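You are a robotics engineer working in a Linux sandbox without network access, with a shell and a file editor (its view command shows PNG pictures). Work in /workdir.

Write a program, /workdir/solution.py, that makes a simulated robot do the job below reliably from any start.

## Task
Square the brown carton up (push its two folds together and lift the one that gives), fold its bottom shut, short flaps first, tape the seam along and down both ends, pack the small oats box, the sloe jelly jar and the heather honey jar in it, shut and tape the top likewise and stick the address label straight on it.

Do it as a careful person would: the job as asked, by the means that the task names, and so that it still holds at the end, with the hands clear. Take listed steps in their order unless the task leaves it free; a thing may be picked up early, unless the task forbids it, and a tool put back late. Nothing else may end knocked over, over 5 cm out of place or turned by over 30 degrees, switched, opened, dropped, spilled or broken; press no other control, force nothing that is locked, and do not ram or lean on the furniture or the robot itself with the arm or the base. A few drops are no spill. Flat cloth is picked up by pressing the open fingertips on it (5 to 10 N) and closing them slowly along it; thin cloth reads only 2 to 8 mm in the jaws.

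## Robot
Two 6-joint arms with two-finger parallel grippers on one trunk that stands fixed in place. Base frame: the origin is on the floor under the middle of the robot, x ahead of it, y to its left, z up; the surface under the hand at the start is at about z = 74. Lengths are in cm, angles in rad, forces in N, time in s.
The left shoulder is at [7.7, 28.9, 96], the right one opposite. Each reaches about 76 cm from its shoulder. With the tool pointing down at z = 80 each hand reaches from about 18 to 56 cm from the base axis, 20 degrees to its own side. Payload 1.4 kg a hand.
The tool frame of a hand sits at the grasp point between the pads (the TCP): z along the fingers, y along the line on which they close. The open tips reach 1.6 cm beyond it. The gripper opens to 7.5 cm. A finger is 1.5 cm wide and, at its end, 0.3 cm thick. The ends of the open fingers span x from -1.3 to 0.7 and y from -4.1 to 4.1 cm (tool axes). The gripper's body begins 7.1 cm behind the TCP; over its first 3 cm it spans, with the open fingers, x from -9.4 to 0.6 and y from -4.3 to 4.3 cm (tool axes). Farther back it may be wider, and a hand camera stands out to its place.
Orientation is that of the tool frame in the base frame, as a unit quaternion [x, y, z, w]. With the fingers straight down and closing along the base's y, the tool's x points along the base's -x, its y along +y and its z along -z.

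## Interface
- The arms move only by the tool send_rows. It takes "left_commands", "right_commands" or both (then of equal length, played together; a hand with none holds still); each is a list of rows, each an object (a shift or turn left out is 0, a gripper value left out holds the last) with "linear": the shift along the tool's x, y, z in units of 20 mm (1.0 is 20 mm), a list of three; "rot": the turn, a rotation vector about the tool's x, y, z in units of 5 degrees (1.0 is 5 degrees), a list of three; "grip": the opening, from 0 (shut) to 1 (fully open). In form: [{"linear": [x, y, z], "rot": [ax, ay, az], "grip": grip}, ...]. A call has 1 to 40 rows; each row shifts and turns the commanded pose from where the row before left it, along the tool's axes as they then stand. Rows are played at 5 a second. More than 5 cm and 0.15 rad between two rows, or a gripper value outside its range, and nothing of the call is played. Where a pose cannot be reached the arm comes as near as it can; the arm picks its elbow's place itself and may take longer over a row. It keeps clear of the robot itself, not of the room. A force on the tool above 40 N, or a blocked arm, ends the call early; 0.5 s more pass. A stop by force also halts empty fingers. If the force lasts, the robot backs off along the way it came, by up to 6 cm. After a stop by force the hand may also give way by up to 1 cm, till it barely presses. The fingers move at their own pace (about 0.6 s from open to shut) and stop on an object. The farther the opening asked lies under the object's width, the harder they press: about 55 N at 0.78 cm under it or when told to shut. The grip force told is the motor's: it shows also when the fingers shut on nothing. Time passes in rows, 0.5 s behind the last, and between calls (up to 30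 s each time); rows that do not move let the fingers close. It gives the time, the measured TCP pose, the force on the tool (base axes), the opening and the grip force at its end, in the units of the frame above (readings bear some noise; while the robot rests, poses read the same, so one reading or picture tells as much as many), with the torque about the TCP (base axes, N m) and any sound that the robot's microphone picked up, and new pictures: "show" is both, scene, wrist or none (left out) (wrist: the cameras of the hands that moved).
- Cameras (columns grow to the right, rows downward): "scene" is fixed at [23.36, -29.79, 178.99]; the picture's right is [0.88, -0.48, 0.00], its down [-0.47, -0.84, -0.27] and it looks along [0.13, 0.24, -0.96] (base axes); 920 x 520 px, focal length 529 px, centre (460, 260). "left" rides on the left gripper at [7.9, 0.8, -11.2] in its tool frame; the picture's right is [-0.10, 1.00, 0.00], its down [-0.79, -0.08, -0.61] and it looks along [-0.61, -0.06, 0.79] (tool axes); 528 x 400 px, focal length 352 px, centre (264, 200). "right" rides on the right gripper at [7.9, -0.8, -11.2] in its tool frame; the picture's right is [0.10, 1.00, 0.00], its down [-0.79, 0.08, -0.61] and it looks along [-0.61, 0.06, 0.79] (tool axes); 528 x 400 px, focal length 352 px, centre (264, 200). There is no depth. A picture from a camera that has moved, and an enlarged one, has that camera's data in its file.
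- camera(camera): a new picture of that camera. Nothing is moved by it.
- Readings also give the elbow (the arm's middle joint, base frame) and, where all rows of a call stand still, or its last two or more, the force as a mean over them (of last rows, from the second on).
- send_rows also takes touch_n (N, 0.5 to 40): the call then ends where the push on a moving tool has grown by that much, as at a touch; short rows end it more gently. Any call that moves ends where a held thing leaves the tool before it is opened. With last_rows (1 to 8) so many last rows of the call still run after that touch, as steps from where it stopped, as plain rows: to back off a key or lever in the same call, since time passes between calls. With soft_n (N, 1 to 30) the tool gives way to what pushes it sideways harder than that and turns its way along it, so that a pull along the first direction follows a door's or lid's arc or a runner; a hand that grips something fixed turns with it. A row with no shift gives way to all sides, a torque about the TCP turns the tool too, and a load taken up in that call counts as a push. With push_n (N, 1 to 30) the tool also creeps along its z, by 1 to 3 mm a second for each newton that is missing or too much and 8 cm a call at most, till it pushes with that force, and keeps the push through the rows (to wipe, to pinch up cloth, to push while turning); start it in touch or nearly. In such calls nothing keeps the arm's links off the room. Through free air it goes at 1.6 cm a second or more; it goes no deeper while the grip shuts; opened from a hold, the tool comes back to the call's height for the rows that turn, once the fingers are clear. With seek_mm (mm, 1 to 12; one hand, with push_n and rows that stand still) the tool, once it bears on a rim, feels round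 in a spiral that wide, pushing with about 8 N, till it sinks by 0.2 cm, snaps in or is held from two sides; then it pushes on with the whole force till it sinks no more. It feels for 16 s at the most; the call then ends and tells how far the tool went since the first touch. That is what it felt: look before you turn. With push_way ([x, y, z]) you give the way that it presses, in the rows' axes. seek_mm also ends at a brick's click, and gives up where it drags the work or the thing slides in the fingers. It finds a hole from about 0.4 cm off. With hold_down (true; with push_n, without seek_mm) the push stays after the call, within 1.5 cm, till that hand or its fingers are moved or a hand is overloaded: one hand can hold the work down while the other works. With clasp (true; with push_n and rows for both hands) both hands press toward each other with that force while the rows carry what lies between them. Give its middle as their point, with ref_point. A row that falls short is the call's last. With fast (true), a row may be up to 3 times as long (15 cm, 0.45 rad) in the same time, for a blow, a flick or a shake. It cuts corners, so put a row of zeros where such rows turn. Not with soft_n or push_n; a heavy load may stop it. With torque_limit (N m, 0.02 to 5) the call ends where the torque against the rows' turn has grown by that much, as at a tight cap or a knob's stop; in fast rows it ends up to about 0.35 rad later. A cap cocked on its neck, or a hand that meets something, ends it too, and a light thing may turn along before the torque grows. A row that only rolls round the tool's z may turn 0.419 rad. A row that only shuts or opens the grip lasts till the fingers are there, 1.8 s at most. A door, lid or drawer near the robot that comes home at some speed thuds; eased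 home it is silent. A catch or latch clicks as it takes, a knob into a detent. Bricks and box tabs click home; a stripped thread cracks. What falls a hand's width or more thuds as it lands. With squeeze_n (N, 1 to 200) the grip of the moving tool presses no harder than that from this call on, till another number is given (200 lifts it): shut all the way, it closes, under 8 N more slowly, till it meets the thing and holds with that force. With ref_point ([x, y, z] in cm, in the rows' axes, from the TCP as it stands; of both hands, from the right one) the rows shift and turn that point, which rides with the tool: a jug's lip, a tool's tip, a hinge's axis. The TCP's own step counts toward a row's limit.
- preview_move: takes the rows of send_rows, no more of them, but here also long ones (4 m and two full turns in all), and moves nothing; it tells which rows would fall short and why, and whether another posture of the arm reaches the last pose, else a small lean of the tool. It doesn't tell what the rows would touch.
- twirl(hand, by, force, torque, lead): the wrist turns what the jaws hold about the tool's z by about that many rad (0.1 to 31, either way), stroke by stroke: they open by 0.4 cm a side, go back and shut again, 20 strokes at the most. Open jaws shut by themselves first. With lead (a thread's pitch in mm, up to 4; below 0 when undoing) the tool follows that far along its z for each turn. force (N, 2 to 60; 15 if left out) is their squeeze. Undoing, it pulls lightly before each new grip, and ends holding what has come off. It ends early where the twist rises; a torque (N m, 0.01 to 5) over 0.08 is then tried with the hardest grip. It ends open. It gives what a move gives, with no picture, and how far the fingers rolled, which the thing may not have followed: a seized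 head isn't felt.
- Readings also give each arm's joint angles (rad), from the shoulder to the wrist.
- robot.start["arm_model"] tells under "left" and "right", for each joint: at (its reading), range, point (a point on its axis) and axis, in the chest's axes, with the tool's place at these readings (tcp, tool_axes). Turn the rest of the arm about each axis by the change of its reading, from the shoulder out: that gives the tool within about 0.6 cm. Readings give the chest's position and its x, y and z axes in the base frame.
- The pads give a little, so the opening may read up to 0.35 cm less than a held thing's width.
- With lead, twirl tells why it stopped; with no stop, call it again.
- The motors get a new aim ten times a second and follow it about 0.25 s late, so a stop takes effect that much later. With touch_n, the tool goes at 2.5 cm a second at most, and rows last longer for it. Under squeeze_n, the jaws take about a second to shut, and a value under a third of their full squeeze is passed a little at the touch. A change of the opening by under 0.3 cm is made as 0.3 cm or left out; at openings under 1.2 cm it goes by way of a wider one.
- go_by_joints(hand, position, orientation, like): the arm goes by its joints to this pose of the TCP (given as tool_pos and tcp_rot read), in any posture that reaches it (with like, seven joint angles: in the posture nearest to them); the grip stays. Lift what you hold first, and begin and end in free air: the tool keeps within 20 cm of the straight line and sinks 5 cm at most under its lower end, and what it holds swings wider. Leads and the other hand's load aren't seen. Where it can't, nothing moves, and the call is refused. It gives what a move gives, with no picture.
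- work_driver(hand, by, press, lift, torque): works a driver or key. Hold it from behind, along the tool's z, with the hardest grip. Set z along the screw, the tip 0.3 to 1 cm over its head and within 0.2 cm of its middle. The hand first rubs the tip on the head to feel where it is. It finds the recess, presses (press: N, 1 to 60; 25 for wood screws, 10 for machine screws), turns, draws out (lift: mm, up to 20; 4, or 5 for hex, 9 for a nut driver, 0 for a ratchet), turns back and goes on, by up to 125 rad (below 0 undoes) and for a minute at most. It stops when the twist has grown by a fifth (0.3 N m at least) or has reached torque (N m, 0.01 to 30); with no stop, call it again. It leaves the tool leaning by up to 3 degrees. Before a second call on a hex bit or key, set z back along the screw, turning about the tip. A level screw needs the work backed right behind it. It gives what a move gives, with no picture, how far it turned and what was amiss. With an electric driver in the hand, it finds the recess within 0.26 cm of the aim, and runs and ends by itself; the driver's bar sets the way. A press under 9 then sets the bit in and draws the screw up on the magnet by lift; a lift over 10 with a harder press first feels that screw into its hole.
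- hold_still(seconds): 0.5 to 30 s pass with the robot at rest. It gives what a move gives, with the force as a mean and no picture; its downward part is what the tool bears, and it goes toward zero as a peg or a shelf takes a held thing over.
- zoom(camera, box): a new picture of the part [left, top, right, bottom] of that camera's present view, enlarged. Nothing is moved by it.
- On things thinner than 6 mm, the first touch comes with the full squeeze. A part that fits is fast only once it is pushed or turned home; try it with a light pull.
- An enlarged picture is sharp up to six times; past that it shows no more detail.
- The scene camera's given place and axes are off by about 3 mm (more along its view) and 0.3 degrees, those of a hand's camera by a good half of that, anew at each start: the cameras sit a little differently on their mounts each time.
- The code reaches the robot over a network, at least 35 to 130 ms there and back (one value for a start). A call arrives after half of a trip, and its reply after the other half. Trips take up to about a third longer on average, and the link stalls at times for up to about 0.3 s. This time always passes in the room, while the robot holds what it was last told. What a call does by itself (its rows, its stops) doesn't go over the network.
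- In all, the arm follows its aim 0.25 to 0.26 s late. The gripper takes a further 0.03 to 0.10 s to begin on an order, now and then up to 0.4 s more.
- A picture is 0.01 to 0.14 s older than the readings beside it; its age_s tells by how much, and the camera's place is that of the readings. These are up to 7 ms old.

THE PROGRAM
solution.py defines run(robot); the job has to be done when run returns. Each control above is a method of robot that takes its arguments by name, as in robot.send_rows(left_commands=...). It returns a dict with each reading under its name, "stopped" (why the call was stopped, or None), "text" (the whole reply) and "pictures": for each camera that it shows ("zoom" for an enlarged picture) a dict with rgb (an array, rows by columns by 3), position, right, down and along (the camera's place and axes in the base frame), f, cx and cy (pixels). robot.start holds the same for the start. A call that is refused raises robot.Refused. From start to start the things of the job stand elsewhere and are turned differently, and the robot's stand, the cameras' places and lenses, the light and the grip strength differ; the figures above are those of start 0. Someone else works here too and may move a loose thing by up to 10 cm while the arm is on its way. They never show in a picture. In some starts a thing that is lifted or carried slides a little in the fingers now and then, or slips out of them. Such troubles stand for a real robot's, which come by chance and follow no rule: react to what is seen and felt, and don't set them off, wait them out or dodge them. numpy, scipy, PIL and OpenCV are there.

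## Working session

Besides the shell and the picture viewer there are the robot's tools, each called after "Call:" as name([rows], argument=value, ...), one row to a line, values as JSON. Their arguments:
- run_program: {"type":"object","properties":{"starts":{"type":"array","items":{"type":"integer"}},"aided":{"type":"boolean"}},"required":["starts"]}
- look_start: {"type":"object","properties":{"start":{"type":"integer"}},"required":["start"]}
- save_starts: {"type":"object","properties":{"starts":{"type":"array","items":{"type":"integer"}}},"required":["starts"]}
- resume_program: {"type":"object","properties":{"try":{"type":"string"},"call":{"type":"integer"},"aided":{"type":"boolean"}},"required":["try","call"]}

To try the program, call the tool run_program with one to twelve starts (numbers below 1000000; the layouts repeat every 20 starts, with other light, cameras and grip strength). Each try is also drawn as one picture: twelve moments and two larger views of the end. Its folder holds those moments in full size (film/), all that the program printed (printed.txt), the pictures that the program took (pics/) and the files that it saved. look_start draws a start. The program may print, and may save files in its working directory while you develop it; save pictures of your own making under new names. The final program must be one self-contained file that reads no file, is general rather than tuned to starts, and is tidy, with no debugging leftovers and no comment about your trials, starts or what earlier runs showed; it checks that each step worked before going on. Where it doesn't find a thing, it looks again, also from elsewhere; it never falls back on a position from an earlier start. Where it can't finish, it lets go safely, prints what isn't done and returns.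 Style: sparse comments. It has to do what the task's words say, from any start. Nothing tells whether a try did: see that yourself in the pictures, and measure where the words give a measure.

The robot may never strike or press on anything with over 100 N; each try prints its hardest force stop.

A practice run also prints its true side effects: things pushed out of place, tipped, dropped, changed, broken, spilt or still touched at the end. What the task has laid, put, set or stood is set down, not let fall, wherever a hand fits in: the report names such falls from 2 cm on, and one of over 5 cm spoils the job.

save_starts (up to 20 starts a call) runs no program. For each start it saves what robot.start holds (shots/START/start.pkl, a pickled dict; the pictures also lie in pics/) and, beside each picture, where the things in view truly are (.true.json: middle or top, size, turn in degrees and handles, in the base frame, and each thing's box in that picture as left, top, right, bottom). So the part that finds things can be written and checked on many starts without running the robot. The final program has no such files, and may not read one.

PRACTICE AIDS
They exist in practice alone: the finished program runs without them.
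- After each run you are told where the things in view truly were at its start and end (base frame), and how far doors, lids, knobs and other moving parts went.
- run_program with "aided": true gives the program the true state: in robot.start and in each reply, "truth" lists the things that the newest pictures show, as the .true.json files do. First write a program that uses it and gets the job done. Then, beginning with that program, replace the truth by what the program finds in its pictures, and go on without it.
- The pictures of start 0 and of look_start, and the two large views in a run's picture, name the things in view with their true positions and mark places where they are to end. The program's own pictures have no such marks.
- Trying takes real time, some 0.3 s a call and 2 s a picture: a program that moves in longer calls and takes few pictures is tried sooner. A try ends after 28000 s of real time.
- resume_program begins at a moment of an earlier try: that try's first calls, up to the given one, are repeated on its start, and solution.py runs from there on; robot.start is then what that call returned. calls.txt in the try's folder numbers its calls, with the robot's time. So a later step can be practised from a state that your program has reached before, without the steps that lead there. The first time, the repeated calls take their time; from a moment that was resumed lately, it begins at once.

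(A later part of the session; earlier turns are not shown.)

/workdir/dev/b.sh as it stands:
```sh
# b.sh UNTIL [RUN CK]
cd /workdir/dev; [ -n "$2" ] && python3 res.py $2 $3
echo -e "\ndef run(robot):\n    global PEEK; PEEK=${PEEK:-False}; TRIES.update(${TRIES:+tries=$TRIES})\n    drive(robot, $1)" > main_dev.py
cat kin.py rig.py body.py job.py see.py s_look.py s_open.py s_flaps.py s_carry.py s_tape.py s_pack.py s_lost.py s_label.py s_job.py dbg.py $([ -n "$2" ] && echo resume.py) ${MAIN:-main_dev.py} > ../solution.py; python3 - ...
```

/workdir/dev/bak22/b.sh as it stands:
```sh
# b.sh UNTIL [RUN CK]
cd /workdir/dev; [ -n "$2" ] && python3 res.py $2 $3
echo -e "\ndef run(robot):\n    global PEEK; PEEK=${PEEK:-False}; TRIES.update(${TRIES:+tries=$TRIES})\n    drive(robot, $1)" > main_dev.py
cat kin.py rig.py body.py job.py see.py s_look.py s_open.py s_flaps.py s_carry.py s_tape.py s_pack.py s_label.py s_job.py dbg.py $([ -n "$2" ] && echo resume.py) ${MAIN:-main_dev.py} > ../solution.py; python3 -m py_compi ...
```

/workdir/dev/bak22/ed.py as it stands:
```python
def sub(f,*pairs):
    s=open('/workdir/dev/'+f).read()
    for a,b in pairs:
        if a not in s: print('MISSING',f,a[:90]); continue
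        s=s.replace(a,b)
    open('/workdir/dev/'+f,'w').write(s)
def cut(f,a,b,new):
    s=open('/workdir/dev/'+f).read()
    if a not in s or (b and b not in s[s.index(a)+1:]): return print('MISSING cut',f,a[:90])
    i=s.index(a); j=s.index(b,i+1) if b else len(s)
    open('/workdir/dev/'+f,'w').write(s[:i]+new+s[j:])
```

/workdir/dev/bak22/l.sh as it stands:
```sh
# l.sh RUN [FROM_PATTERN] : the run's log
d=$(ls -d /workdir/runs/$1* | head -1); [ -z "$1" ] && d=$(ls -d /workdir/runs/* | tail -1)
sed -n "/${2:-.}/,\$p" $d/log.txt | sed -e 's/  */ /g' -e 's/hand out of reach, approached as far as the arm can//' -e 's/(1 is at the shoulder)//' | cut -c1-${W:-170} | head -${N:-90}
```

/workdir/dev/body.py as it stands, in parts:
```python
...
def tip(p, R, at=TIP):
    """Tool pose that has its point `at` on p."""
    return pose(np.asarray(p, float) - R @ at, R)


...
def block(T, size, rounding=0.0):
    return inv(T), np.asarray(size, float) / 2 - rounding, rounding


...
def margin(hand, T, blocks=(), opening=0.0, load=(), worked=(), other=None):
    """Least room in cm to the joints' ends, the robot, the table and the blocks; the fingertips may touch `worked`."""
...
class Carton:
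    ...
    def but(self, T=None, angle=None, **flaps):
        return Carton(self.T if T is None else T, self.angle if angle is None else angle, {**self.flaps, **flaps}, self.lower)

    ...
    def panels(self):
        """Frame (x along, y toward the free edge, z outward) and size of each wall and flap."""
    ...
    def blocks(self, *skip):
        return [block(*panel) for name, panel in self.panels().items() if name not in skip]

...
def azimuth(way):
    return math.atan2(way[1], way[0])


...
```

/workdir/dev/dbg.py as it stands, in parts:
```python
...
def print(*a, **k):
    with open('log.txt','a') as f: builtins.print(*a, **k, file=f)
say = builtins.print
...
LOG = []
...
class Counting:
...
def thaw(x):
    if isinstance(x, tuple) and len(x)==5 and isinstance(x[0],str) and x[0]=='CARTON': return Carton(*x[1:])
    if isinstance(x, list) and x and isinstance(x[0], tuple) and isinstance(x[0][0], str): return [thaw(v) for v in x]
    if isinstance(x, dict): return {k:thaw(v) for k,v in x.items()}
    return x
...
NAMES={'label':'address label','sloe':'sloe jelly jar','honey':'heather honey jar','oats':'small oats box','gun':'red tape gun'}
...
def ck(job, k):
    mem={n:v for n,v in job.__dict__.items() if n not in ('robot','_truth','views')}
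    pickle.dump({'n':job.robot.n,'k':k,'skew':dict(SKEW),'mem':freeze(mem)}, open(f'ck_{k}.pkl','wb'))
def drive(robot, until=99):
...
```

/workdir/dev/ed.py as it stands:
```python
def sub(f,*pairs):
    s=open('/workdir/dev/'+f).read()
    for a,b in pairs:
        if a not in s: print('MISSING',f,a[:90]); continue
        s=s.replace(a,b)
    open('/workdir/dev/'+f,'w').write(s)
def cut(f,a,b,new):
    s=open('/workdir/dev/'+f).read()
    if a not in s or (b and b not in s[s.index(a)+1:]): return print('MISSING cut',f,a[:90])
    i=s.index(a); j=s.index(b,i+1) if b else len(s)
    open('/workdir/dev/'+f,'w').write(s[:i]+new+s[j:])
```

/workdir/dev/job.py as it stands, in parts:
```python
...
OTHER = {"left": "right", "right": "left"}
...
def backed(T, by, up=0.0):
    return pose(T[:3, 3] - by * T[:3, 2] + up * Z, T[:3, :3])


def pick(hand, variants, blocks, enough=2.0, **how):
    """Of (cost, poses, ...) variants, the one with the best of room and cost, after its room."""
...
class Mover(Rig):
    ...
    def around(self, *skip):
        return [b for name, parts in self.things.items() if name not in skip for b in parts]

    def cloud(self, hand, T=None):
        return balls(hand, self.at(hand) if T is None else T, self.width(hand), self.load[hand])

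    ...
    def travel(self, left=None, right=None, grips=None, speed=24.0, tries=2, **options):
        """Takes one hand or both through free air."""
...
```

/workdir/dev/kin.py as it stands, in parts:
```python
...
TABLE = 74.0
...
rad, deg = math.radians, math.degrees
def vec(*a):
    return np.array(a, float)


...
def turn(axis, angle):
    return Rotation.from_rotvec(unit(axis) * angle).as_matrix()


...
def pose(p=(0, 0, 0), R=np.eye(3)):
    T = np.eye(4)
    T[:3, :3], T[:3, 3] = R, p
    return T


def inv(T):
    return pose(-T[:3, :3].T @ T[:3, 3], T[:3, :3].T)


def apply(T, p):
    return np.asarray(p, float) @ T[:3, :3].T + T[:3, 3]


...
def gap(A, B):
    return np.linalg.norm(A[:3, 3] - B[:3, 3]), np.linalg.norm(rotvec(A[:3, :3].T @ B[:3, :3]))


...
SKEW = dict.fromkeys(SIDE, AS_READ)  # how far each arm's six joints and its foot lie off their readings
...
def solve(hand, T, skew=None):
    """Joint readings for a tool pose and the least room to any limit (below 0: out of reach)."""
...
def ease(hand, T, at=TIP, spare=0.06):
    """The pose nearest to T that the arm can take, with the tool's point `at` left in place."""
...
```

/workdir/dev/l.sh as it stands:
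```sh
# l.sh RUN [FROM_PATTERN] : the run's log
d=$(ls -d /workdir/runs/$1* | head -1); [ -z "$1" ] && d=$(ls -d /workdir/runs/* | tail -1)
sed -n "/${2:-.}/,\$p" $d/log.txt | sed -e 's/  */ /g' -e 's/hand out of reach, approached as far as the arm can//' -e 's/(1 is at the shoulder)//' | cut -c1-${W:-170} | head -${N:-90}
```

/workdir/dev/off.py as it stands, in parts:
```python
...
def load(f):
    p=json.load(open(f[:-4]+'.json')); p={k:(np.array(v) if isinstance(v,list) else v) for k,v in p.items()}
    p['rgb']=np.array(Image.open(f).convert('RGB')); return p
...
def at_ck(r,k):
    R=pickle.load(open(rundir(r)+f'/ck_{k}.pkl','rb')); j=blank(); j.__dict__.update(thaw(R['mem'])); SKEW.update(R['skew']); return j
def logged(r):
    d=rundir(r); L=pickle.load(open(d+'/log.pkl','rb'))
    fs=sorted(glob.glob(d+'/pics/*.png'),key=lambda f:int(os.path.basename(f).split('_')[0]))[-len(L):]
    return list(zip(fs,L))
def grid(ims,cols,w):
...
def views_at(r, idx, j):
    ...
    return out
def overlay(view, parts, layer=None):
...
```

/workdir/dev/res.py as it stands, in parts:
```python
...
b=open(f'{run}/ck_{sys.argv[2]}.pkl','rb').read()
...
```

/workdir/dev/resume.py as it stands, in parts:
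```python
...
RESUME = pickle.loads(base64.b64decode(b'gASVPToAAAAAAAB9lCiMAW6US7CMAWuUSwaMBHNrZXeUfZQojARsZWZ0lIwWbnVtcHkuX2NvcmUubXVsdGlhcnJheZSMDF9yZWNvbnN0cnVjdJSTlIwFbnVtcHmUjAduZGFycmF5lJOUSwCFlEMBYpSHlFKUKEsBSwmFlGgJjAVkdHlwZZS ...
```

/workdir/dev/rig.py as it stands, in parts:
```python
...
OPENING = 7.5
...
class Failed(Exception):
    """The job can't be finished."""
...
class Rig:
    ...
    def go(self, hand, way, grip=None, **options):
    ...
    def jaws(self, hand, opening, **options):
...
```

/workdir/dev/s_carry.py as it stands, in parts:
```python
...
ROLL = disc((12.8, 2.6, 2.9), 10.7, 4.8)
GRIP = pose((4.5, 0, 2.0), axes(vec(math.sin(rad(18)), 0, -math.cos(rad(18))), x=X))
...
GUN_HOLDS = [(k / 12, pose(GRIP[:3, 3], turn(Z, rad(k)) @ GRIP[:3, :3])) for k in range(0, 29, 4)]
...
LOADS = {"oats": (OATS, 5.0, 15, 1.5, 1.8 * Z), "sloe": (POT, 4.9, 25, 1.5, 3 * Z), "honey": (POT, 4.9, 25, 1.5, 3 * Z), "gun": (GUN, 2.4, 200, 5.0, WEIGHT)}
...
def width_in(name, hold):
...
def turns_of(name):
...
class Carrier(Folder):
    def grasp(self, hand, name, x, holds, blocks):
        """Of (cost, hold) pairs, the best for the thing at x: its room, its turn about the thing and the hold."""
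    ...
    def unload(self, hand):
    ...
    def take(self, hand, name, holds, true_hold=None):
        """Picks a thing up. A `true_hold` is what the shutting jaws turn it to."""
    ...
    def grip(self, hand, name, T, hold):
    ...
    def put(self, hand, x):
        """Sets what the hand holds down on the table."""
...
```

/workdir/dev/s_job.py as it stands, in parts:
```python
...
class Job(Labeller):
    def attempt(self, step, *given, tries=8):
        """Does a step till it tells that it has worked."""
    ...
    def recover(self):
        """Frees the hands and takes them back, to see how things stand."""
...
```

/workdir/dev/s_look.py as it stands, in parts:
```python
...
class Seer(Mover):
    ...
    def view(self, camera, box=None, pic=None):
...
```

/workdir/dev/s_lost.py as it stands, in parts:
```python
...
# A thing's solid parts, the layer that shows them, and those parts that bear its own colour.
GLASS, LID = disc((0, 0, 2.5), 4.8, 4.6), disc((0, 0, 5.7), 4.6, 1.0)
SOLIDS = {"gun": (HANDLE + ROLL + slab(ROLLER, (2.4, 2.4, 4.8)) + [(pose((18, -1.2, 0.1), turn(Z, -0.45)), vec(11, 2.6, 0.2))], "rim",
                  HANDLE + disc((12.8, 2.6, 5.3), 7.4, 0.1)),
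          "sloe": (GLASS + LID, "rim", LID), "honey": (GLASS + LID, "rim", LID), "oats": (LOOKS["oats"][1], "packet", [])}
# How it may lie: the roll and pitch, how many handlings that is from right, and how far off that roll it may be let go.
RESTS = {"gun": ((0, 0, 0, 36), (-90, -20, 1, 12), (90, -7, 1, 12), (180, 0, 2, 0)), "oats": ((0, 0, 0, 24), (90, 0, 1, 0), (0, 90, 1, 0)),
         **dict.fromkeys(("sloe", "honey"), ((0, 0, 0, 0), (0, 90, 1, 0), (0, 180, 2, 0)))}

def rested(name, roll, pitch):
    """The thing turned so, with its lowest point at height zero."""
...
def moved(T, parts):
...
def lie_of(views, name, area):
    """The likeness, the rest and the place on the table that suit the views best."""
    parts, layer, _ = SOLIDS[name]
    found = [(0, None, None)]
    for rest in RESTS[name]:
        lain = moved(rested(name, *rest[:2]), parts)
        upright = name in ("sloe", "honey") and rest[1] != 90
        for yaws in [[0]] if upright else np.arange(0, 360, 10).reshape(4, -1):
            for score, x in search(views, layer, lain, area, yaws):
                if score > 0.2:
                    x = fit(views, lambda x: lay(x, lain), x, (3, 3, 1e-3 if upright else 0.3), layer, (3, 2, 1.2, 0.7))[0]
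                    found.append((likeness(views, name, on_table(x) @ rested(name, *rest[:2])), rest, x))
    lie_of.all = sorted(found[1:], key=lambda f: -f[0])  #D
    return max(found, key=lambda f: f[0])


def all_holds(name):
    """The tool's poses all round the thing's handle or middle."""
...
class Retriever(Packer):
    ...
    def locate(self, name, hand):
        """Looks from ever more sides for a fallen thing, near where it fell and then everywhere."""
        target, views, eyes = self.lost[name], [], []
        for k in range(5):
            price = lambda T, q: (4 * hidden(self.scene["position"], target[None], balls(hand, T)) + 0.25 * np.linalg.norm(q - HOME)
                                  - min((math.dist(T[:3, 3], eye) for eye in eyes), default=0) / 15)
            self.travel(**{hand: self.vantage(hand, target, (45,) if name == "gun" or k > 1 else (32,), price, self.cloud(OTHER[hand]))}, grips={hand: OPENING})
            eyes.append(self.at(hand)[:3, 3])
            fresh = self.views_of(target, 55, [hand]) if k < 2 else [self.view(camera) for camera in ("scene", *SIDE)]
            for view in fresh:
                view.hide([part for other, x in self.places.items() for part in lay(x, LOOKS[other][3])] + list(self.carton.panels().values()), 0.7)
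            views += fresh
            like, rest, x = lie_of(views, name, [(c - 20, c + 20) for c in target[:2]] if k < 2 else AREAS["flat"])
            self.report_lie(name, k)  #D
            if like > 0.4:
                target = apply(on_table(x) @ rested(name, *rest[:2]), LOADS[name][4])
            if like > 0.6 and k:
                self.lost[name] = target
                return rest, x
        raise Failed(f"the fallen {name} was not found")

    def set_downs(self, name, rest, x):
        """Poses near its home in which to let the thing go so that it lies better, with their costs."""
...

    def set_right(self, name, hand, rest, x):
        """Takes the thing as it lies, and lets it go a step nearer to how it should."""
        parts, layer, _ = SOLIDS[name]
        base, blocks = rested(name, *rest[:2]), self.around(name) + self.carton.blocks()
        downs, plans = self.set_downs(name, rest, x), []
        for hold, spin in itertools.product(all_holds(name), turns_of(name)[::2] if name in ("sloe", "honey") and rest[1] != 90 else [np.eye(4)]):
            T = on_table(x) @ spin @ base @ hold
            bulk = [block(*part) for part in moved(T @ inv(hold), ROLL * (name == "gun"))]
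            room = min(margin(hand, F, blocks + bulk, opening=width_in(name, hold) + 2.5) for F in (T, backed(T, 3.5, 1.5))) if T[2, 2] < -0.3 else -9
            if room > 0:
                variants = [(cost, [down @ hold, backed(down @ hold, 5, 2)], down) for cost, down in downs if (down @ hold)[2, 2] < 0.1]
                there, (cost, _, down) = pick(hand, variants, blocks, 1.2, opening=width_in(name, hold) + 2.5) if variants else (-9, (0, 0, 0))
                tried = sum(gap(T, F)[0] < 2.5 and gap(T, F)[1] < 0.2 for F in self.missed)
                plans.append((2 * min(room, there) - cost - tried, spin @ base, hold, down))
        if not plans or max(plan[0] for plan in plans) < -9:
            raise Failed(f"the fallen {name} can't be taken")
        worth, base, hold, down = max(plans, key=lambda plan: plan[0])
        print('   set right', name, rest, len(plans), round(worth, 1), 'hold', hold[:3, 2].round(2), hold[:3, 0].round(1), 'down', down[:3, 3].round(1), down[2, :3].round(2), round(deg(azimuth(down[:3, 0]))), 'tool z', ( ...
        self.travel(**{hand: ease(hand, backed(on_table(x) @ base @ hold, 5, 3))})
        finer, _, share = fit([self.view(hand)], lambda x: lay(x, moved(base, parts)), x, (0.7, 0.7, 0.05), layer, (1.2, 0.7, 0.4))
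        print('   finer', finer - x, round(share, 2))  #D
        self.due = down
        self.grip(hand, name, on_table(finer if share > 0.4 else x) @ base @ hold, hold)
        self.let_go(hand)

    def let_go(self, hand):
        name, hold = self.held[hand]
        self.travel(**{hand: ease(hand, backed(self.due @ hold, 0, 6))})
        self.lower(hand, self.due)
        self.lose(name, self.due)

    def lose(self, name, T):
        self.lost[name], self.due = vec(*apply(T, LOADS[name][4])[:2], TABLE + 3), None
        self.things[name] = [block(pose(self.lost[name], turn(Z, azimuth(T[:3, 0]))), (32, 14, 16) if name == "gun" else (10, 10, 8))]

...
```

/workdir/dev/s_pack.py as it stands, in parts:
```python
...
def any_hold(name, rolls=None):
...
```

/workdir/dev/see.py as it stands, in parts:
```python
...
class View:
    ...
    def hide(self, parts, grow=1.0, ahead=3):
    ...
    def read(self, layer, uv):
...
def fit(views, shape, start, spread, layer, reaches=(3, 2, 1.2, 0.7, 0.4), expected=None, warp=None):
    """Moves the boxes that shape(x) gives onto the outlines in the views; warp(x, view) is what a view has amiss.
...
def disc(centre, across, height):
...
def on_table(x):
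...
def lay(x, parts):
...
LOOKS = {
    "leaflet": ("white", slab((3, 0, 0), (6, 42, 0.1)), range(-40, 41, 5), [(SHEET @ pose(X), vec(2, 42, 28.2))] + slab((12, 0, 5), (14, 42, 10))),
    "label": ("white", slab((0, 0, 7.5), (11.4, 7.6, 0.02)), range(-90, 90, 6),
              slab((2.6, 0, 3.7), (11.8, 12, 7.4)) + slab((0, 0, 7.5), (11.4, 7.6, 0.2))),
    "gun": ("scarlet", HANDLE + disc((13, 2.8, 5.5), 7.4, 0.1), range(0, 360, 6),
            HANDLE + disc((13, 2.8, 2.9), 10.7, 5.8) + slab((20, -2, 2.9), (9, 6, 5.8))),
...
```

View /workdir/pics/z.jpg

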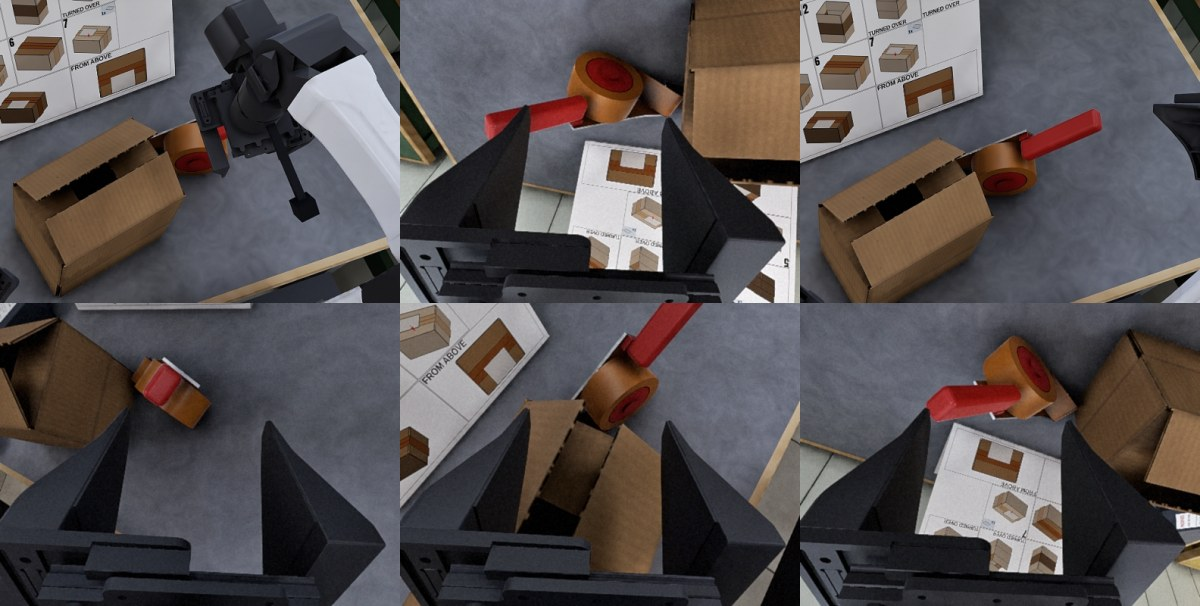

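```bash
cd /workdir/dev; cat > p1.py <<'EOF'
from ed import *
sub('s_lost.py',('(-90, -20, 1, 12), (90, -7, 1, 12)','(-90, -20, 1, 12), (-90, 48, 1, 0), (90, -7, 1, 12)'),
('if T[2, 2] < -0.3 else -9','if T[2, 2] < 0.05 else -9'),
('(32, 14, 16)','(32, 20, 32)'),
('''            for view in fresh:
                view.hide([part for other, x in self.places.items() for part in lay(x, LOOKS[other][3])] + list(self.carton.panels().values()), 0.7)
''','''            for view in fresh:
                view.hide(known, 0.7)
'''),
('''        target, views, eyes = self.lost[name], [], []
''','''        target, views, eyes = self.lost[name], [], []
        known = [part for other, x in self.places.items() for part in lay(x, LOOKS[other][3])]
        known += [part for c in (self.carton, self.carton.but(front=0.7, back=0.7)) for part in c.panels().values()]
'''))
EOF
python3 p1.py; cat > t25.py <<'EOF'
exec(open('off.py').read())
r,ckn,name=sys.argv[1],int(sys.argv[2]),sys.argv[3]; idx=[int(a) for a in sys.argv[4:]]
j=at_ck(r,ckn); j.robot=type('R',(),{'start':None}); j.scene['rgb']=np.zeros((520,920,3),np.uint8); j.places.pop(name,None)
LG=logged(r); j.carton=thaw(LG[idx[0]-1][1]['carton'])
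views=views_at(r,idx,j)
t=[t for i in idx for t in LG[i-1][1]['truth'] if t['name']==NAMES[name]][0]; print(t['centre'],t.get('handles'),t['yaw'],t['tilt'])
known = [part for other, x in j.places.items() for part in lay(x, LOOKS[other][3])]+[part for c in (j.carton, j.carton.but(front=0.7, back=0.7)) for part in c.panels().values()]
for v in views: v.hide(known,0.7)
t0=time.time(); like,rest,x=lie_of(views,name,[(c-20,c+20) for c in t['centre'][:2]]); print(time.time()-t0)
for l,r_,x_ in lie_of.all[:8]: print(round(l,2),r_,x_[:2].round(1),round(deg(x_[2])))
parts=lay(x,moved(rested(name,*rest[:2]),SOLIDS[name][0]))
def im(v,layer):
    a=overlay(v,parts,layer); c=v.cover<900; c=cv2.resize((c if c.shape[1]==528 else c[:,116:804]).astype(np.uint8),(528,400))>0; a[c,2]=160; return a
grid([im(v,None) for v in views]+[im(v,SOLIDS[name][1]) for v in views],len(views),1200//len(views))
EOF
python3 t25.py 149 6 gun 6 7 8 9
```

```text
[44.9, -36.7, 82.7] [[43.3, -41.4, 90.8]] 71.0 90
5.58549690246582
0.77 (-90, 48, 1, 0) [ 45.6 -42.1] 74
0.77 (-90, 48, 1, 0) [ 45.6 -42.1] 74
0.76 (-90, 48, 1, 0) [ 45.5 -42.1] 73
0.35 (-90, -20, 1, 12) [ 50.6 -46.9] 103
0.31 (0, 0, 0, 36) [ 49.7 -49.3] 91
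0.31 (-90, -20, 1, 12) [ 44.7 -21.6] 256
0.31 (-90, -20, 1, 12) [ 44.9 -21.6] 256
0.31 (-90, -20, 1, 12) [ 43.5 -48.2] 73
```

View /workdir/pics/z.jpg

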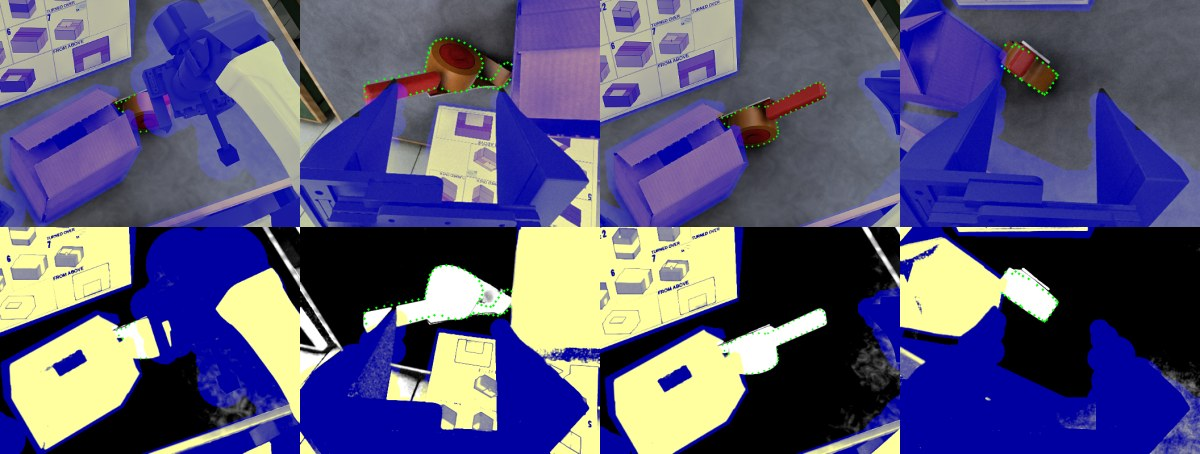

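```bash
cd /workdir/dev; ./b.sh 7 148_start126 6
```

```text
148_start126 call 176
built
```

Call:
resume_program(try="148_start126", call=176, aided=true)

```text
start 126: the program ran to its end; ended at 366 s after 75 calls; force stops 0; side effects: none; picture: runs/150_start126/film.png
truly, at the start (base frame, cm): brown carton middle [29.2, -5.2, 74.2], turned -91.0 degrees; small oats box middle [39.5, 27.8, 75.8], turned 75.0 degrees; brown carton inside top [24.8, -5.1, 81.8], turned -91.0 degrees; sloe jelly jar middle [32.4, 11.3, 77.1], turned 141.0 degrees; heather honey jar middle [23.5, 15.5, 77.1], turned -40.0 degrees; address label middle [55.0, 18.5, 81.5], turned -126.0 degrees; brown carton left wall middle [29.3, -1.7, 74.8], turned to 2.0 degrees (shut 90.0, open 0.0); brown carton left bottom flap middle [20.8, -1.6, 74.8], turned to 0.0 degrees (shut 90.0, open 0.0); brown carton front bottom flap middle [20.4, -5.1, 74.2], turned to 0.0 degrees (shut 90.0, open 0.0); brown carton back wall middle [29.1, -20.2, 75.1], turned to 178.0 degrees (shut 90.0, open 0.0); brown carton left top flap middle [37.8, -1.8, 74.8], turned to 0.0 degrees (shut 90.0, open 0.0); brown carton front top flap middle [38.1, -5.3, 74.2], turned to 0.0 degrees (shut 90.0, open 0.0); brown carton back bottom flap middle [20.2, -20.1, 75.1], turned to 0.0 degrees (shut 90.0, open 0.0); brown carton back top flap middle [38.0, -20.3, 75.1], turned to 0.0 degrees (shut 90.0, open 0.0); label feeder middle [57.1, 16.9, 77.7], turned -126.0 degrees
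truly, at the end (base frame, cm): brown carton middle [31.0, -13.4, 86.6], turned -78.0 degrees; small oats box middle [39.5, 27.8, 75.8], turned 75.0 degrees; brown carton inside top [38.5, -11.9, 91.1], turned -78.0 degrees; sloe jelly jar middle [28.4, 25.1, 77.1], turned 151.0 degrees; heather honey jar middle [23.5, 15.5, 77.1], turned -40.0 degrees; address label middle [55.0, 18.5, 81.5], turned -126.0 degrees; brown carton right bottom flap middle [40.2, -19.4, 91.3], turned to 90.2 degrees (shut 90.0, open 0.0); brown carton front bottom flap middle [34.7, -12.7, 91.7], turned to 90.3 degrees (shut 90.0, open 0.0); brown carton right wall middle [40.8, -23.2, 86.6], turned to 87.5 degrees (shut 90.0, open 0.0); brown carton back bottom flap middle [42.4, -11.7, 91.7], turned to 90.3 degrees (shut 90.0, open 0.0); brown carton left bottom flap middle [36.9, -5.0, 91.3], turned to 90.0 degrees (shut 90.0, open 0.0); brown carton left wall middle [36.3, -1.2, 86.6], turned to 87.5 degrees (shut 90.0, open 0.0); brown carton front top flap middle [31.1, -13.4, 77.8], turned to 2.1 degrees (shut 90.0, open 0.0); brown carton back wall middle [46.1, -11.0, 86.6], turned to 92.5 degrees (shut 90.0, open 0.0); red tape gun middle [39.0, -51.1, 76.9], turned 17.0 degrees; brown carton left top flap middle [36.3, -1.2, 78.2], turned to -0.0 degrees (shut 90.0, open 0.0)
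truly, parts that move: brown carton left wall turns from 90 (shut) to 0 (open) degrees: 2 at the start, 2 to 91 on the way, 87.5 at the end; brown carton left bottom flap turns from 90 (shut) to 0 (open) degrees: 0 at the start, 0 to 90.1 on the way, 90 at the end; brown carton front bottom flap turns from 90 (shut) to 0 (open) degrees: 0 at the start, -0.1 to 90.3 on the way, 90.3 at the end; brown carton back wall turns from 90 (shut) to 0 (open) degrees: 178 at the start, 89.1 to 178 on the way, 92.5 at the end; brown carton left top flap turns from 90 (shut) to 0 (open) degrees: 0 at the start, 0 to 0 on the way, -0 at the end; brown carton front top flap turns from 90 (shut) to 0 (open) degrees: 0 at the start, 0 to 8.6 on the way, 2.1 at the end; brown carton back bottom flap turns from 90 (shut) to 0 (open) degrees: 0 at the start, 0 to 90.3 on the way, 90.3 at the end; brown carton back top flap turns from 90 (shut) to 0 (open) degrees: 0 at the start, -1.5 to 2.8 on the way, 1.6 at the end
reached 7
```

```bash
cd /workdir/dev; N=50 W=230 ./l.sh 150 AMISS
```

```text
(no output)
```

```bash
cd /workdir/dev; cat > m_drop.py <<'EOF'

def run(robot):
    job = drive(robot, 0) if 0 else None
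    job = Job.__new__(Job)
    job.__dict__.update(thaw(RESUME['mem'])); job.robot=Counting(robot, RESUME['n']); SKEW.update(RESUME['skew']); job.__dict__.setdefault('lost',{}); job.__dict__.setdefault('adrift',set()); job.__dict__.setdefault('missed',[]); job.scene['rgb']=np.zeros((520,920,3),np.uint8)
    luck=np.random.default_rng(SEED); t0=_time.time()
    def nothing(): return True
    try:
        for name,height in DROPS:
            hand,holds=("right",GUN_HOLDS) if name=="gun" else ("left",any_hold(name))
            print('#### drop',name,height,'real',round(_time.time()-t0))
            job.take(hand,name,holds,GRIP if name=='gun' else None)
            hold=job.held[hand][1]; c=LOADS[name][4]; home=apply(on_table(job.homes[name]),c)
            for _ in range(3000):
                R=Rotation.random(random_state=luck.integers(1e9)).as_matrix()
                p=vec(*(np.array(AT[hand])+luck.uniform(-3,3,2)),TABLE+height)
                T=tip(p,R,c)@hold
                if R[2,2]<0.45 and margin(hand,T,job.around()+job.carton.blocks(),OPENING,job.load[hand],other=job.cloud(OTHER[hand]))>2: break
            else: print('no pose'); job.put(hand,job.homes[name]); continue
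            job.travel(**{hand:T}); job.jaws(hand,OPENING); job.lose(name,T@inv(hold)); job.unload(hand)
            try: job.go(hand,ease(hand,backed(T,5,2)),speed=15,rest=5)
            except Amiss: pass
            job.recover(); job.attempt(nothing,tries=3)
        say('all done')
    except Failed as e: say('FAILED', e); print('FAILED',e)
    except Exception: say('CRASH', traceback.format_exc()[-700:])
    ck(job,30); pickle.dump(LOG, open('log.pkl','wb'))
EOF
mk(){ (cat m_drop.py; echo "SEED=$1; DROPS=$2; AT=$3") > m_d.py; }; mk 1 "[('gun',14),('gun',18),('gun',14)]" "{'right':(42,-50),'left':(38,18)}"; MAIN=m_d.py ./b.sh 7 148_start126 6
```

```text
148_start126 call 176
built
```

Call:
resume_program(try="148_start126", call=176, aided=true)

```text
start 126: the program ran to its end; ended at 328 s after 34 calls; force stops 0; side effects: none; picture: runs/151_start126/film.png
truly, at the start (base frame, cm): brown carton middle [29.2, -5.2, 74.2], turned -91.0 degrees; small oats box middle [39.5, 27.8, 75.8], turned 75.0 degrees; brown carton inside top [24.8, -5.1, 81.8], turned -91.0 degrees; sloe jelly jar middle [32.4, 11.3, 77.1], turned 141.0 degrees; heather honey jar middle [23.5, 15.5, 77.1], turned -40.0 degrees; address label middle [55.0, 18.5, 81.5], turned -126.0 degrees; brown carton left wall middle [29.3, -1.7, 74.8], turned to 2.0 degrees (shut 90.0, open 0.0); brown carton left bottom flap middle [20.8, -1.6, 74.8], turned to 0.0 degrees (shut 90.0, open 0.0); brown carton front bottom flap middle [20.4, -5.1, 74.2], turned to 0.0 degrees (shut 90.0, open 0.0); brown carton back wall middle [29.1, -20.2, 75.1], turned to 178.0 degrees (shut 90.0, open 0.0); brown carton left top flap middle [37.8, -1.8, 74.8], turned to 0.0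 degrees (shut 90.0, open 0.0); brown carton front top flap middle [38.1, -5.3, 74.2], turned to 0.0 degrees (shut 90.0, open 0.0); brown carton back bottom flap middle [20.2, -20.1, 75.1], turned to 0.0 degrees (shut 90.0, open 0.0); brown carton back top flap middle [38.0, -20.3, 75.1], turned to 0.0 degrees (shut 90.0, open 0.0); label feeder middle [57.1, 16.9, 77.7], turned -126.0 degrees
truly, at the end (base frame, cm): brown carton middle [31.1, -14.5, 86.6], turned -76.0 degrees; small oats box middle [39.5, 27.8, 75.8], turned 75.0 degrees; brown carton inside top [38.5, -12.7, 91.1], turned -76.0 degrees; heather honey jar middle [23.5, 15.5, 77.1], turned -40.0 degrees; address label middle [55.0, 18.5, 81.5], turned -126.0 degrees; brown carton right bottom flap middle [40.3, -19.8, 91.4], turned to 89.6 degrees (shut 90.0, open 0.0); brown carton right wall middle [41.3, -23.5, 86.6], turned to 90.1 degrees (shut 90.0, open 0.0); brown carton front bottom flap middle [31.1, -14.5, 95.5], turned to -0.1 degrees (shut 90.0, open 0.0); brown carton back bottom flap middle [45.9, -10.7, 95.5], turned to 0.6 degrees (shut 90.0, open 0.0); brown carton right top flap middle [41.3, -23.5, 78.2], turned to 0.0 degrees (shut 90.0, open 0.0); brown carton back wall middle [46.0, -10.7, 86.6], turned to 89.9 degrees (shut 90.0, open 0.0); brown carton left bottom flap middle [36.8, -5.5, 91.3], turned to 90.1 degrees (shut 90.0, open 0.0); brown carton left wall middle [35.8, -1.8, 86.6], turned to 90.1 degrees (shut 90.0, open 0.0); brown carton front top flap middle [31.1, -14.5, 77.8], turned to 0.4 degrees (shut 90.0, open 0.0); brown carton back top flap middle [45.9, -10.7, 77.8], turned to 0.9 degrees (shut 90.0, open 0.0); brown carton left top flap middle [35.8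, -1.8, 78.2], turned to -0.0 degrees (shut 90.0, open 0.0)
truly, parts that move: brown carton left wall turns from 90 (shut) to 0 (open) degrees: 2 at the start, 2 to 90.1 on the way, 90.1 at the end; brown carton left bottom flap turns from 90 (shut) to 0 (open) degrees: 0 at the start, 0 to 90.1 on the way, 90.1 at the end; brown carton front bottom flap turns from 90 (shut) to 0 (open) degrees: 0 at the start, -0.1 to 0 on the way, -0.1 at the end; brown carton back wall turns from 90 (shut) to 0 (open) degrees: 178 at the start, 89.9 to 178 on the way, 89.9 at the end; brown carton left top flap turns from 90 (shut) to 0 (open) degrees: 0 at the start, 0 to 0 on the way, -0 at the end; brown carton front top flap turns from 90 (shut) to 0 (open) degrees: 0 at the start, 0 to 0.4 on the way, 0.4 at the end; brown carton back bottom flap turns from 90 (shut) to 0 (open) degrees: 0 at the start, 0 to 0.6 on the way, 0.6 at the end; brown carton back top flap turns from 90 (shut) to 0 (open) degrees: 0 at the start, 0 to 0.9 on the way, 0.9 at the end
FAILED the fallen gun was not found
```

```bash
cd /workdir/dev; N=70 W=230 ./l.sh 151 drop
```

```text
#### drop gun 14 real 0
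 take gun 2.0
 found gun k0 0.68 true[ 30.3 -54.8 76.9] yaw18.0 tilt0 err[-0.6 -0.2] 1
 [260.7] gripped | r [ 34.2 -53.6 76.1] e[ 0.4 -0.5 0.7] r1.0 F[-1 0 4] w2.17
== nothing () t280
 lie#4 k0 0.29 (180, 0) [ 26.6 -62.8] 282 | 0.21 (-90, -20) [ 48.2 -68.2] 265 | 0.20 (0, 0) [ 21.8 -60. ] 279 TRUE [ 15.9 -75.5 74.3] yaw40.0 tilt90
 lie#6 k1 0.22 (180, 0) [ 26.2 -62.7] 284 | 0.20 (-90, 48) [ 27.6 -70.7] 74 | 0.19 (0, 0) [ 26.4 -64.6] 260 TRUE [ 15.9 -75.5 74.3] yaw40.0 tilt90
 lie#9 k2 0.30 (-90, 48) [ 84.3 -62.2] 278 | 0.19 (0, 0) [ 19.4 -57.7] 286 | 0.19 (90, -7) [ 28.6 -69.8] 259 TRUE [ 15.9 -75.5 74.3] yaw40.0 tilt90
 lie#12 k3 0.23 (90, -7) [ 37.2 -64.7] 204 | 0.21 (0, 0) [ 24. -67.3] 195 | 0.16 (-90, -20) [ 25.5 -61.5] 148 TRUE [ 15.9 -75.5 74.3] yaw40.0 tilt90
 lie#15 k4 0.23 (90, -7) [ 37.2 -64.7] 202 | 0.19 (0, 0) [ 24.1 -67.6] 193 | 0.16 (-90, -20) [ 26.2 -69.1] 176
FAILED the fallen gun was not found
```

```bash
cd /workdir/dev; python3 - <<'EOF'
from ed import *
sub('m_drop.py',("for name,height in DROPS:","for name,roll,pitch,height in DROPS:"),
("print('#### drop',name,height,","print('#### drop',name,roll,pitch,height,"),
("""                R=Rotation.random(random_state=luck.integers(1e9)).as_matrix()
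                p=vec(*(np.array(AT[hand])+luck.uniform(-3,3,2)),TABLE+height)
                T=tip(p,R,c)@hold
                if R[2,2]<0.45 and margin(hand,T,job.around()+job.carton.blocks(),OPENING,job.load[hand],other=job.cloud(OTHER[hand]))>2: break""",
"""                B=pose(R=turn(Z,luck.uniform(0,6.28)))@rested(name,roll,pitch)
                p=vec(*(np.array(AT[hand])+luck.uniform(-3,3,2)),TABLE+height)
                T=pose(p-apply(B,c)*(1,1,0))@B@hold
                if margin(hand,T,job.around()+job.carton.blocks(),OPENING,job.load[hand],other=job.cloud(OTHER[hand]))>0.5: break"""),
("job.jaws(hand,OPENING); job.lose","job.jaws(hand,OPENING); job.jaws(hand,OPENING); job.lose"),("speed=15,rest=5","speed=8,rest=5"))
EOF
cat > mk.sh <<'EOF'
cd /workdir/dev; (cat m_drop.py; echo "SEED=$1; DROPS=$2; AT=$3") > m_d.py; MAIN=m_d.py ./b.sh 7 $4 $5; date
EOF
chmod +x mk.sh; ./mk.sh 1 "[('gun',-90,0,1),('gun',-90,50,1),('gun',-125,10,4)]" "{'right':(46,-48),'left':(38,18)}" 148_start126 6
```

```text
148_start126 call 176
built
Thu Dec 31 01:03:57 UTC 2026
```

Call:
resume_program(try="148_start126", call=176, aided=true)

```text
start 126: the program ran to its end; ended at 292 s after 22 calls; force stops 0; side effects: none; picture: runs/152_start126/film.png
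truly, at the start (base frame, cm): brown carton middle [29.2, -5.2, 74.2], turned -91.0 degrees; small oats box middle [39.5, 27.8, 75.8], turned 75.0 degrees; brown carton inside top [24.8, -5.1, 81.8], turned -91.0 degrees; sloe jelly jar middle [32.4, 11.3, 77.1], turned 141.0 degrees; heather honey jar middle [23.5, 15.5, 77.1], turned -40.0 degrees; address label middle [55.0, 18.5, 81.5], turned -126.0 degrees; brown carton left wall middle [29.3, -1.7, 74.8], turned to 2.0 degrees (shut 90.0, open 0.0); brown carton left bottom flap middle [20.8, -1.6, 74.8], turned to 0.0 degrees (shut 90.0, open 0.0); brown carton front bottom flap middle [20.4, -5.1, 74.2], turned to 0.0 degrees (shut 90.0, open 0.0); brown carton back wall middle [29.1, -20.2, 75.1], turned to 178.0 degrees (shut 90.0, open 0.0); brown carton left top flap middle [37.8, -1.8, 74.8], turned to 0.0 degrees (shut 90.0, open 0.0); brown carton front top flap middle [38.1, -5.3, 74.2], turned to 0.0 degrees (shut 90.0, open 0.0); brown carton back bottom flap middle [20.2, -20.1, 75.1], turned to 0.0 degrees (shut 90.0, open 0.0); brown carton back top flap middle [38.0, -20.3, 75.1], turned to 0.0 degrees (shut 90.0, open 0.0); label feeder middle [57.1, 16.9, 77.7], turned -126.0 degrees
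truly, at the end (base frame, cm): brown carton middle [31.1, -14.5, 86.6], turned -76.0 degrees; small oats box middle [39.5, 27.8, 75.8], turned 75.0 degrees; brown carton inside top [38.5, -12.7, 91.1], turned -76.0 degrees; heather honey jar middle [23.5, 15.5, 77.1], turned -40.0 degrees; address label middle [55.0, 18.5, 81.5], turned -126.0 degrees; brown carton left bottom flap middle [36.8, -5.5, 91.3], turned to 90.1 degrees (shut 90.0, open 0.0); red tape gun middle [56.5, -47.5, 76.9], turned 82.0 degrees; brown carton left wall middle [35.8, -1.8, 86.6], turned to 90.1 degrees (shut 90.0, open 0.0); brown carton front bottom flap middle [31.1, -14.5, 95.5], turned to -0.1 degrees (shut 90.0, open 0.0); brown carton back bottom flap middle [45.9, -10.7, 95.5], turned to 0.6 degrees (shut 90.0, open 0.0); brown carton right wall middle [41.3, -23.5, 86.6], turned to 90.1 degrees (shut 90.0, open 0.0); brown carton left top flap middle [35.8, -1.8, 78.2], turned to -0.0 degrees (shut 90.0, open 0.0); brown carton right bottom flap middle [40.3, -19.8, 91.4], turned to 89.6 degrees (shut 90.0, open 0.0); brown carton right top flap middle [41.3, -23.5, 78.2], turned to 0.0 degrees (shut 90.0, open 0.0); brown carton back wall middle [46.0, -10.7, 86.6], turned to 89.9 degrees (shut 90.0, open 0.0); brown carton front top flap middle [31.1, -14.5, 77.8], turned to 0.4 degrees (shut 90.0, open 0.0)
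truly, parts that move: brown carton left wall turns from 90 (shut) to 0 (open) degrees: 2 at the start, 2 to 90.1 on the way, 90.1 at the end; brown carton left bottom flap turns from 90 (shut) to 0 (open) degrees: 0 at the start, 0 to 90.1 on the way, 90.1 at the end; brown carton front bottom flap turns from 90 (shut) to 0 (open) degrees: 0 at the start, -0.1 to 0 on the way, -0.1 at the end; brown carton back wall turns from 90 (shut) to 0 (open) degrees: 178 at the start, 89.9 to 178 on the way, 89.9 at the end; brown carton left top flap turns from 90 (shut) to 0 (open) degrees: 0 at the start, 0 to 0 on the way, -0 at the end; brown carton front top flap turns from 90 (shut) to 0 (open) degrees: 0 at the start, 0 to 0.4 on the way, 0.4 at the end; brown carton back bottom flap turns from 90 (shut) to 0 (open) degrees: 0 at the start, 0 to 0.6 on the way, 0.6 at the end; brown carton back top flap turns from 90 (shut) to 0 (open) degrees: 0 at the start, 0 to 0.9 on the way, 0.9 at the end
FAILED the fallen gun can't be taken
```

```bash
cd /workdir/dev; N=70 W=230 ./l.sh 152 drop
```

```text
#### drop gun -90 0 1 real 0
 take gun 2.0
 found gun k0 0.68 true[ 30.3 -54.8 76.9] yaw18.0 tilt0 err[-0.6 -0.2] 1
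 [260.0] gripped | r [ 34.1 -53.5 76.1] e[ 0.2 -0.4 0.6] r1.0 F[-2 0 2] w2.17
== nothing () t279
 lie#4 k0 0.77 (0, 0) [ 56.6 -56.7] 84 | 0.41 (-90, -20) [ 59.1 -54.2] 105 | 0.39 (180, 0) [ 55.8 -56.8] 102 TRUE [ 56.9 -57. 76.9] yaw82.0 tilt0
 lie#6 k1 0.81 (0, 0) [ 56.6 -56.8] 84 | 0.44 (-90, -20) [ 59.1 -54.5] 103 | 0.43 (180, 0) [ 55.7 -56.8] 102 TRUE [ 56.9 -57. 76.9] yaw82.0 tilt0
FAILED the fallen gun can't be taken
```

```bash
cd /workdir/dev; cat > p1.py <<'EOF'
from ed import *
cut('s_lost.py','    def set_right(','    def let_go(','''    def remedy(self, name, hand, rest, x):
        """Its worth, the thing's pose over x, the hold, and where to let go. The jaws turn the thing a little where the wrist can't."""
        base, blocks = rested(name, *rest[:2]), self.around(name) + self.carton.blocks()
        downs, plans = self.set_downs(name, rest, x), [(-99, None, None, None)]
        for hold, spin in itertools.product(all_holds(name), turns_of(name)[::2] if name in JARS and rest[1] != 90 else [np.eye(4)]):
            wanted, opening = on_table(x) @ spin @ base @ hold, width_in(name, hold) + 2.5
            if wanted[2, 2] > 0.05 or solve(hand, wanted)[1] < -0.5:
                continue
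            T, bulk = ease(hand, wanted), [block(*part) for part in moved(wanted @ inv(hold), ROLL * (name == "gun"))]
            room = min(1.2, *(margin(hand, F, blocks + bulk, opening) for F in (T, ease(hand, backed(T, 3.5, 1.5)))))
            variants = [(cost, [down @ hold], down) for cost, down in downs if down[2, :3] @ hold[:3, 2] < 0.1]
            if room > 0 and variants and gap(T, wanted)[1] < 0.4:
                there, (cost, _, down) = pick(hand, variants, blocks, room, opening=opening)
                tried = sum(gap(T, F)[0] < 2.5 and gap(T, F)[1] < 0.2 for F in self.missed)
                plans += [(2 * there - cost - tried - 4 * gap(T, wanted)[1] - abs(hold[:3, 2] @ X) / 2, spin @ base, hold, down)] * (there > -0.3)
        return max(plans, key=lambda plan: plan[0])

    def set_right(self, name, hand, rest, x):
        """Takes the thing as it lies, and lets it go a step nearer to how it should."""
        parts, layer, _ = SOLIDS[name]
        worth, base, hold, self.due = self.remedy(name, hand, rest, x)
        if hold is None:
            raise Failed(f"the fallen {name} can't be taken")
        down=self.due; print('   set right', name, rest, round(worth, 1), 'hold', hold[:3, 2].round(2), hold[:3, 0].round(1), 'down', down[:3, 3].round(1), down[2, :3].round(2), round(deg(azimuth(down[:3, 0]))), 'tool z', (down @ hold)[:3, 2].round(2))  #D
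        self.travel(**{hand: ease(hand, backed(on_table(x) @ base @ hold, 5, 3))})
        finer, _, share = fit([self.view(hand)], lambda x: lay(x, moved(base, parts)), x, (0.7, 0.7, 0.05), layer, (1.2, 0.7, 0.4))
        print('   finer', finer - x, round(share, 2))  #D
        self.grip(hand, name, ease(hand, on_table(finer if share > 0.4 else x) @ base @ hold), hold)
        self.let_go(hand)

''')
sub('s_lost.py',('name in ("sloe", "honey") and','name in JARS and'),('dict.fromkeys(("sloe", "honey"),','dict.fromkeys(JARS,'),('GLASS, LID = disc((0, 0, 2.5), 4.8, 4.6), disc((0, 0, 5.7), 4.6, 1.0)','GLASS, LID, JARS = disc((0, 0, 2.5), 4.8, 4.6), disc((0, 0, 5.7), 4.6, 1.0), ("sloe", "honey")'))
EOF
python3 p1.py; cat > t26.py <<'EOF'
exec(open('off.py').read())
j=at_ck('148_start126',6); j.lost={}; luck=np.random.default_rng(int(sys.argv[2])); name=sys.argv[1]
hand='right' if name=='gun' else 'left'; j.things.pop(name)
for rest in RESTS[name]:
    out=[]; t0=time.time()
    for i in range(int(sys.argv[3])):
        c=vec(luck.uniform(32,52),luck.uniform(-66,-42),0) if name=='gun' else vec(luck.uniform(30,48),luck.uniform(12,30),0); yaw=luck.uniform(0,6.28)
        x=c-turn(Z,yaw)@apply(rested(name,*rest[:2]),LOADS[name][4]); x[2]=yaw
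        w,b,h,d=j.remedy(name,hand,rest,x)
        n=j.grasp(hand,name,x,GUN_HOLDS if name=='gun' else any_hold(name),j.around()+j.carton.blocks())[0]>0 if not rest[2] else ''
        out.append(f"({x[0]:.0f},{x[1]:.0f},{deg(yaw):.0f}){w:.1f}{'N' if n else ''}")
    print(rest,round(time.time()-t0),' '.join(out))
EOF
timeout 500 python3 t26.py gun 0 10
```

```text
Traceback (most recent call last):
  File "/workdir/dev/t26.py", line 9, in <module>
    w,b,h,d=j.remedy(name,hand,rest,x)
            ~~~~~~~~^^^^^^^^^^^^^^^^^^
  File "<string>", line 2129, in remedy
TypeError: can't multiply sequence by non-int of type 'numpy.bool'
```

```bash
cd /workdir/dev; python3 - <<'EOF'
from ed import *
sub('s_lost.py',('''                plans += [(2 * there - cost - tried - 4 * gap(T, wanted)[1] - abs(hold[:3, 2] @ X) / 2, spin @ base, hold, down)] * (there > -0.3)
''','''                if there > -0.3:
                    plans.append((2 * there - cost - tried - 4 * gap(T, wanted)[1] - abs(hold[0, 2]) / 2, spin @ base, hold, down))
'''))
EOF
timeout 500 python3 t26.py gun 0 10 & timeout 500 python3 t26.py honey 0 6; timeout 300 python3 t26.py oats 0 6; wait
```

```text
(0, 0, 0, 0) 21 (41,17,15)2.4N (30,27,328)2.4N (41,25,196)0.9N (47,27,1)1.9N (45,13,263)2.4N (33,28,195)2.0N
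(0, 90, 1, 0) 2 (32,19,10)-99.0 (34,26,233)-99.0 (38,19,359)-99.0 (49,27,234)-99.0 (40,17,49)-99.0 (44,19,112)1.2
(0, 180, 2, 0) 19 (39,28,336)0.2 (36,22,116)1.3 (41,18,141)2.0 (46,16,224)2.0 (32,27,283)-99.0 (34,28,21)-99.0
(0, 0, 0, 24) 7 (41,17,15)2.3N (30,27,328)-99.0 (41,25,196)2.3N (47,27,1)0.1N (45,13,263)1.3N (33,28,195)2.4N
(90, 0, 1, 0) 8 (35,21,10)0.4 (34,23,233)-99.0 (41,21,359)0.3 (49,23,234)-99.0 (41,20,49)0.4 (41,21,112)0.1
(0, 90, 1, 0) 12 (37,29,336)-0.3 (37,21,116)0.9 (42,17,141)-99.0 (47,17,224)0.9 (31,29,283)-1.0 (33,27,21)2.0
(0, 0, 0, 36) 43 (34,-63,15)2.4N (22,-42,328)2.0 (54,-45,196)2.3 (40,-48,1)2.4N (50,-54,263)2.4N (46,-42,195)2.4N (27,-59,10)2.4N (40,-41,233)2.4N (33,-58,359)2.4N (57,-40,234)2.4N
(-90, -20, 1, 12) 35 (41,-67,49)1.7 (53,-62,112)1.3 (31,-43,336)1.7 (46,-61,116)1.4 (54,-62,141)1.0 (55,-51,224)1.0 (28,-36,283)1.7 (28,-52,21)1.7 (50,-63,162)1.3 (39,-67,19)1.7
(-90, 48, 1, 0) 39 (36,-67,33)2.3 (44,-52,242)1.6 (43,-46,131)2.2 (27,-51,334)2.2 (47,-40,180)1.6 (34,-54,358)2.3 (48,-48,273)1.6 (38,-47,283)1.7 (39,-41,256)1.7 (49,-56,262)1.6
(90, -7, 1, 12) 31 (40,-41,5)1.6 (40,-37,344)1.6 (29,-34,320)-99.0 (44,-65,84)1.1 (46,-55,96)1.8 (34,-48,335)1.6 (43,-44,221)1.8 (22,-47,6)1.6 (39,-46,334)1.6 (22,-48,24)1.8
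(180, 0, 2, 0) 41 (28,-52,348)2.1 (42,-71,87)1.7 (41,-68,45)2.1 (48,-49,199)2.1 (50,-63,104)1.7 (49,-39,225)2.1 (62,-55,199)1.7 (36,-54,52)2.1 (29,-46,15)2.1 (44,-46,299)2.1
```

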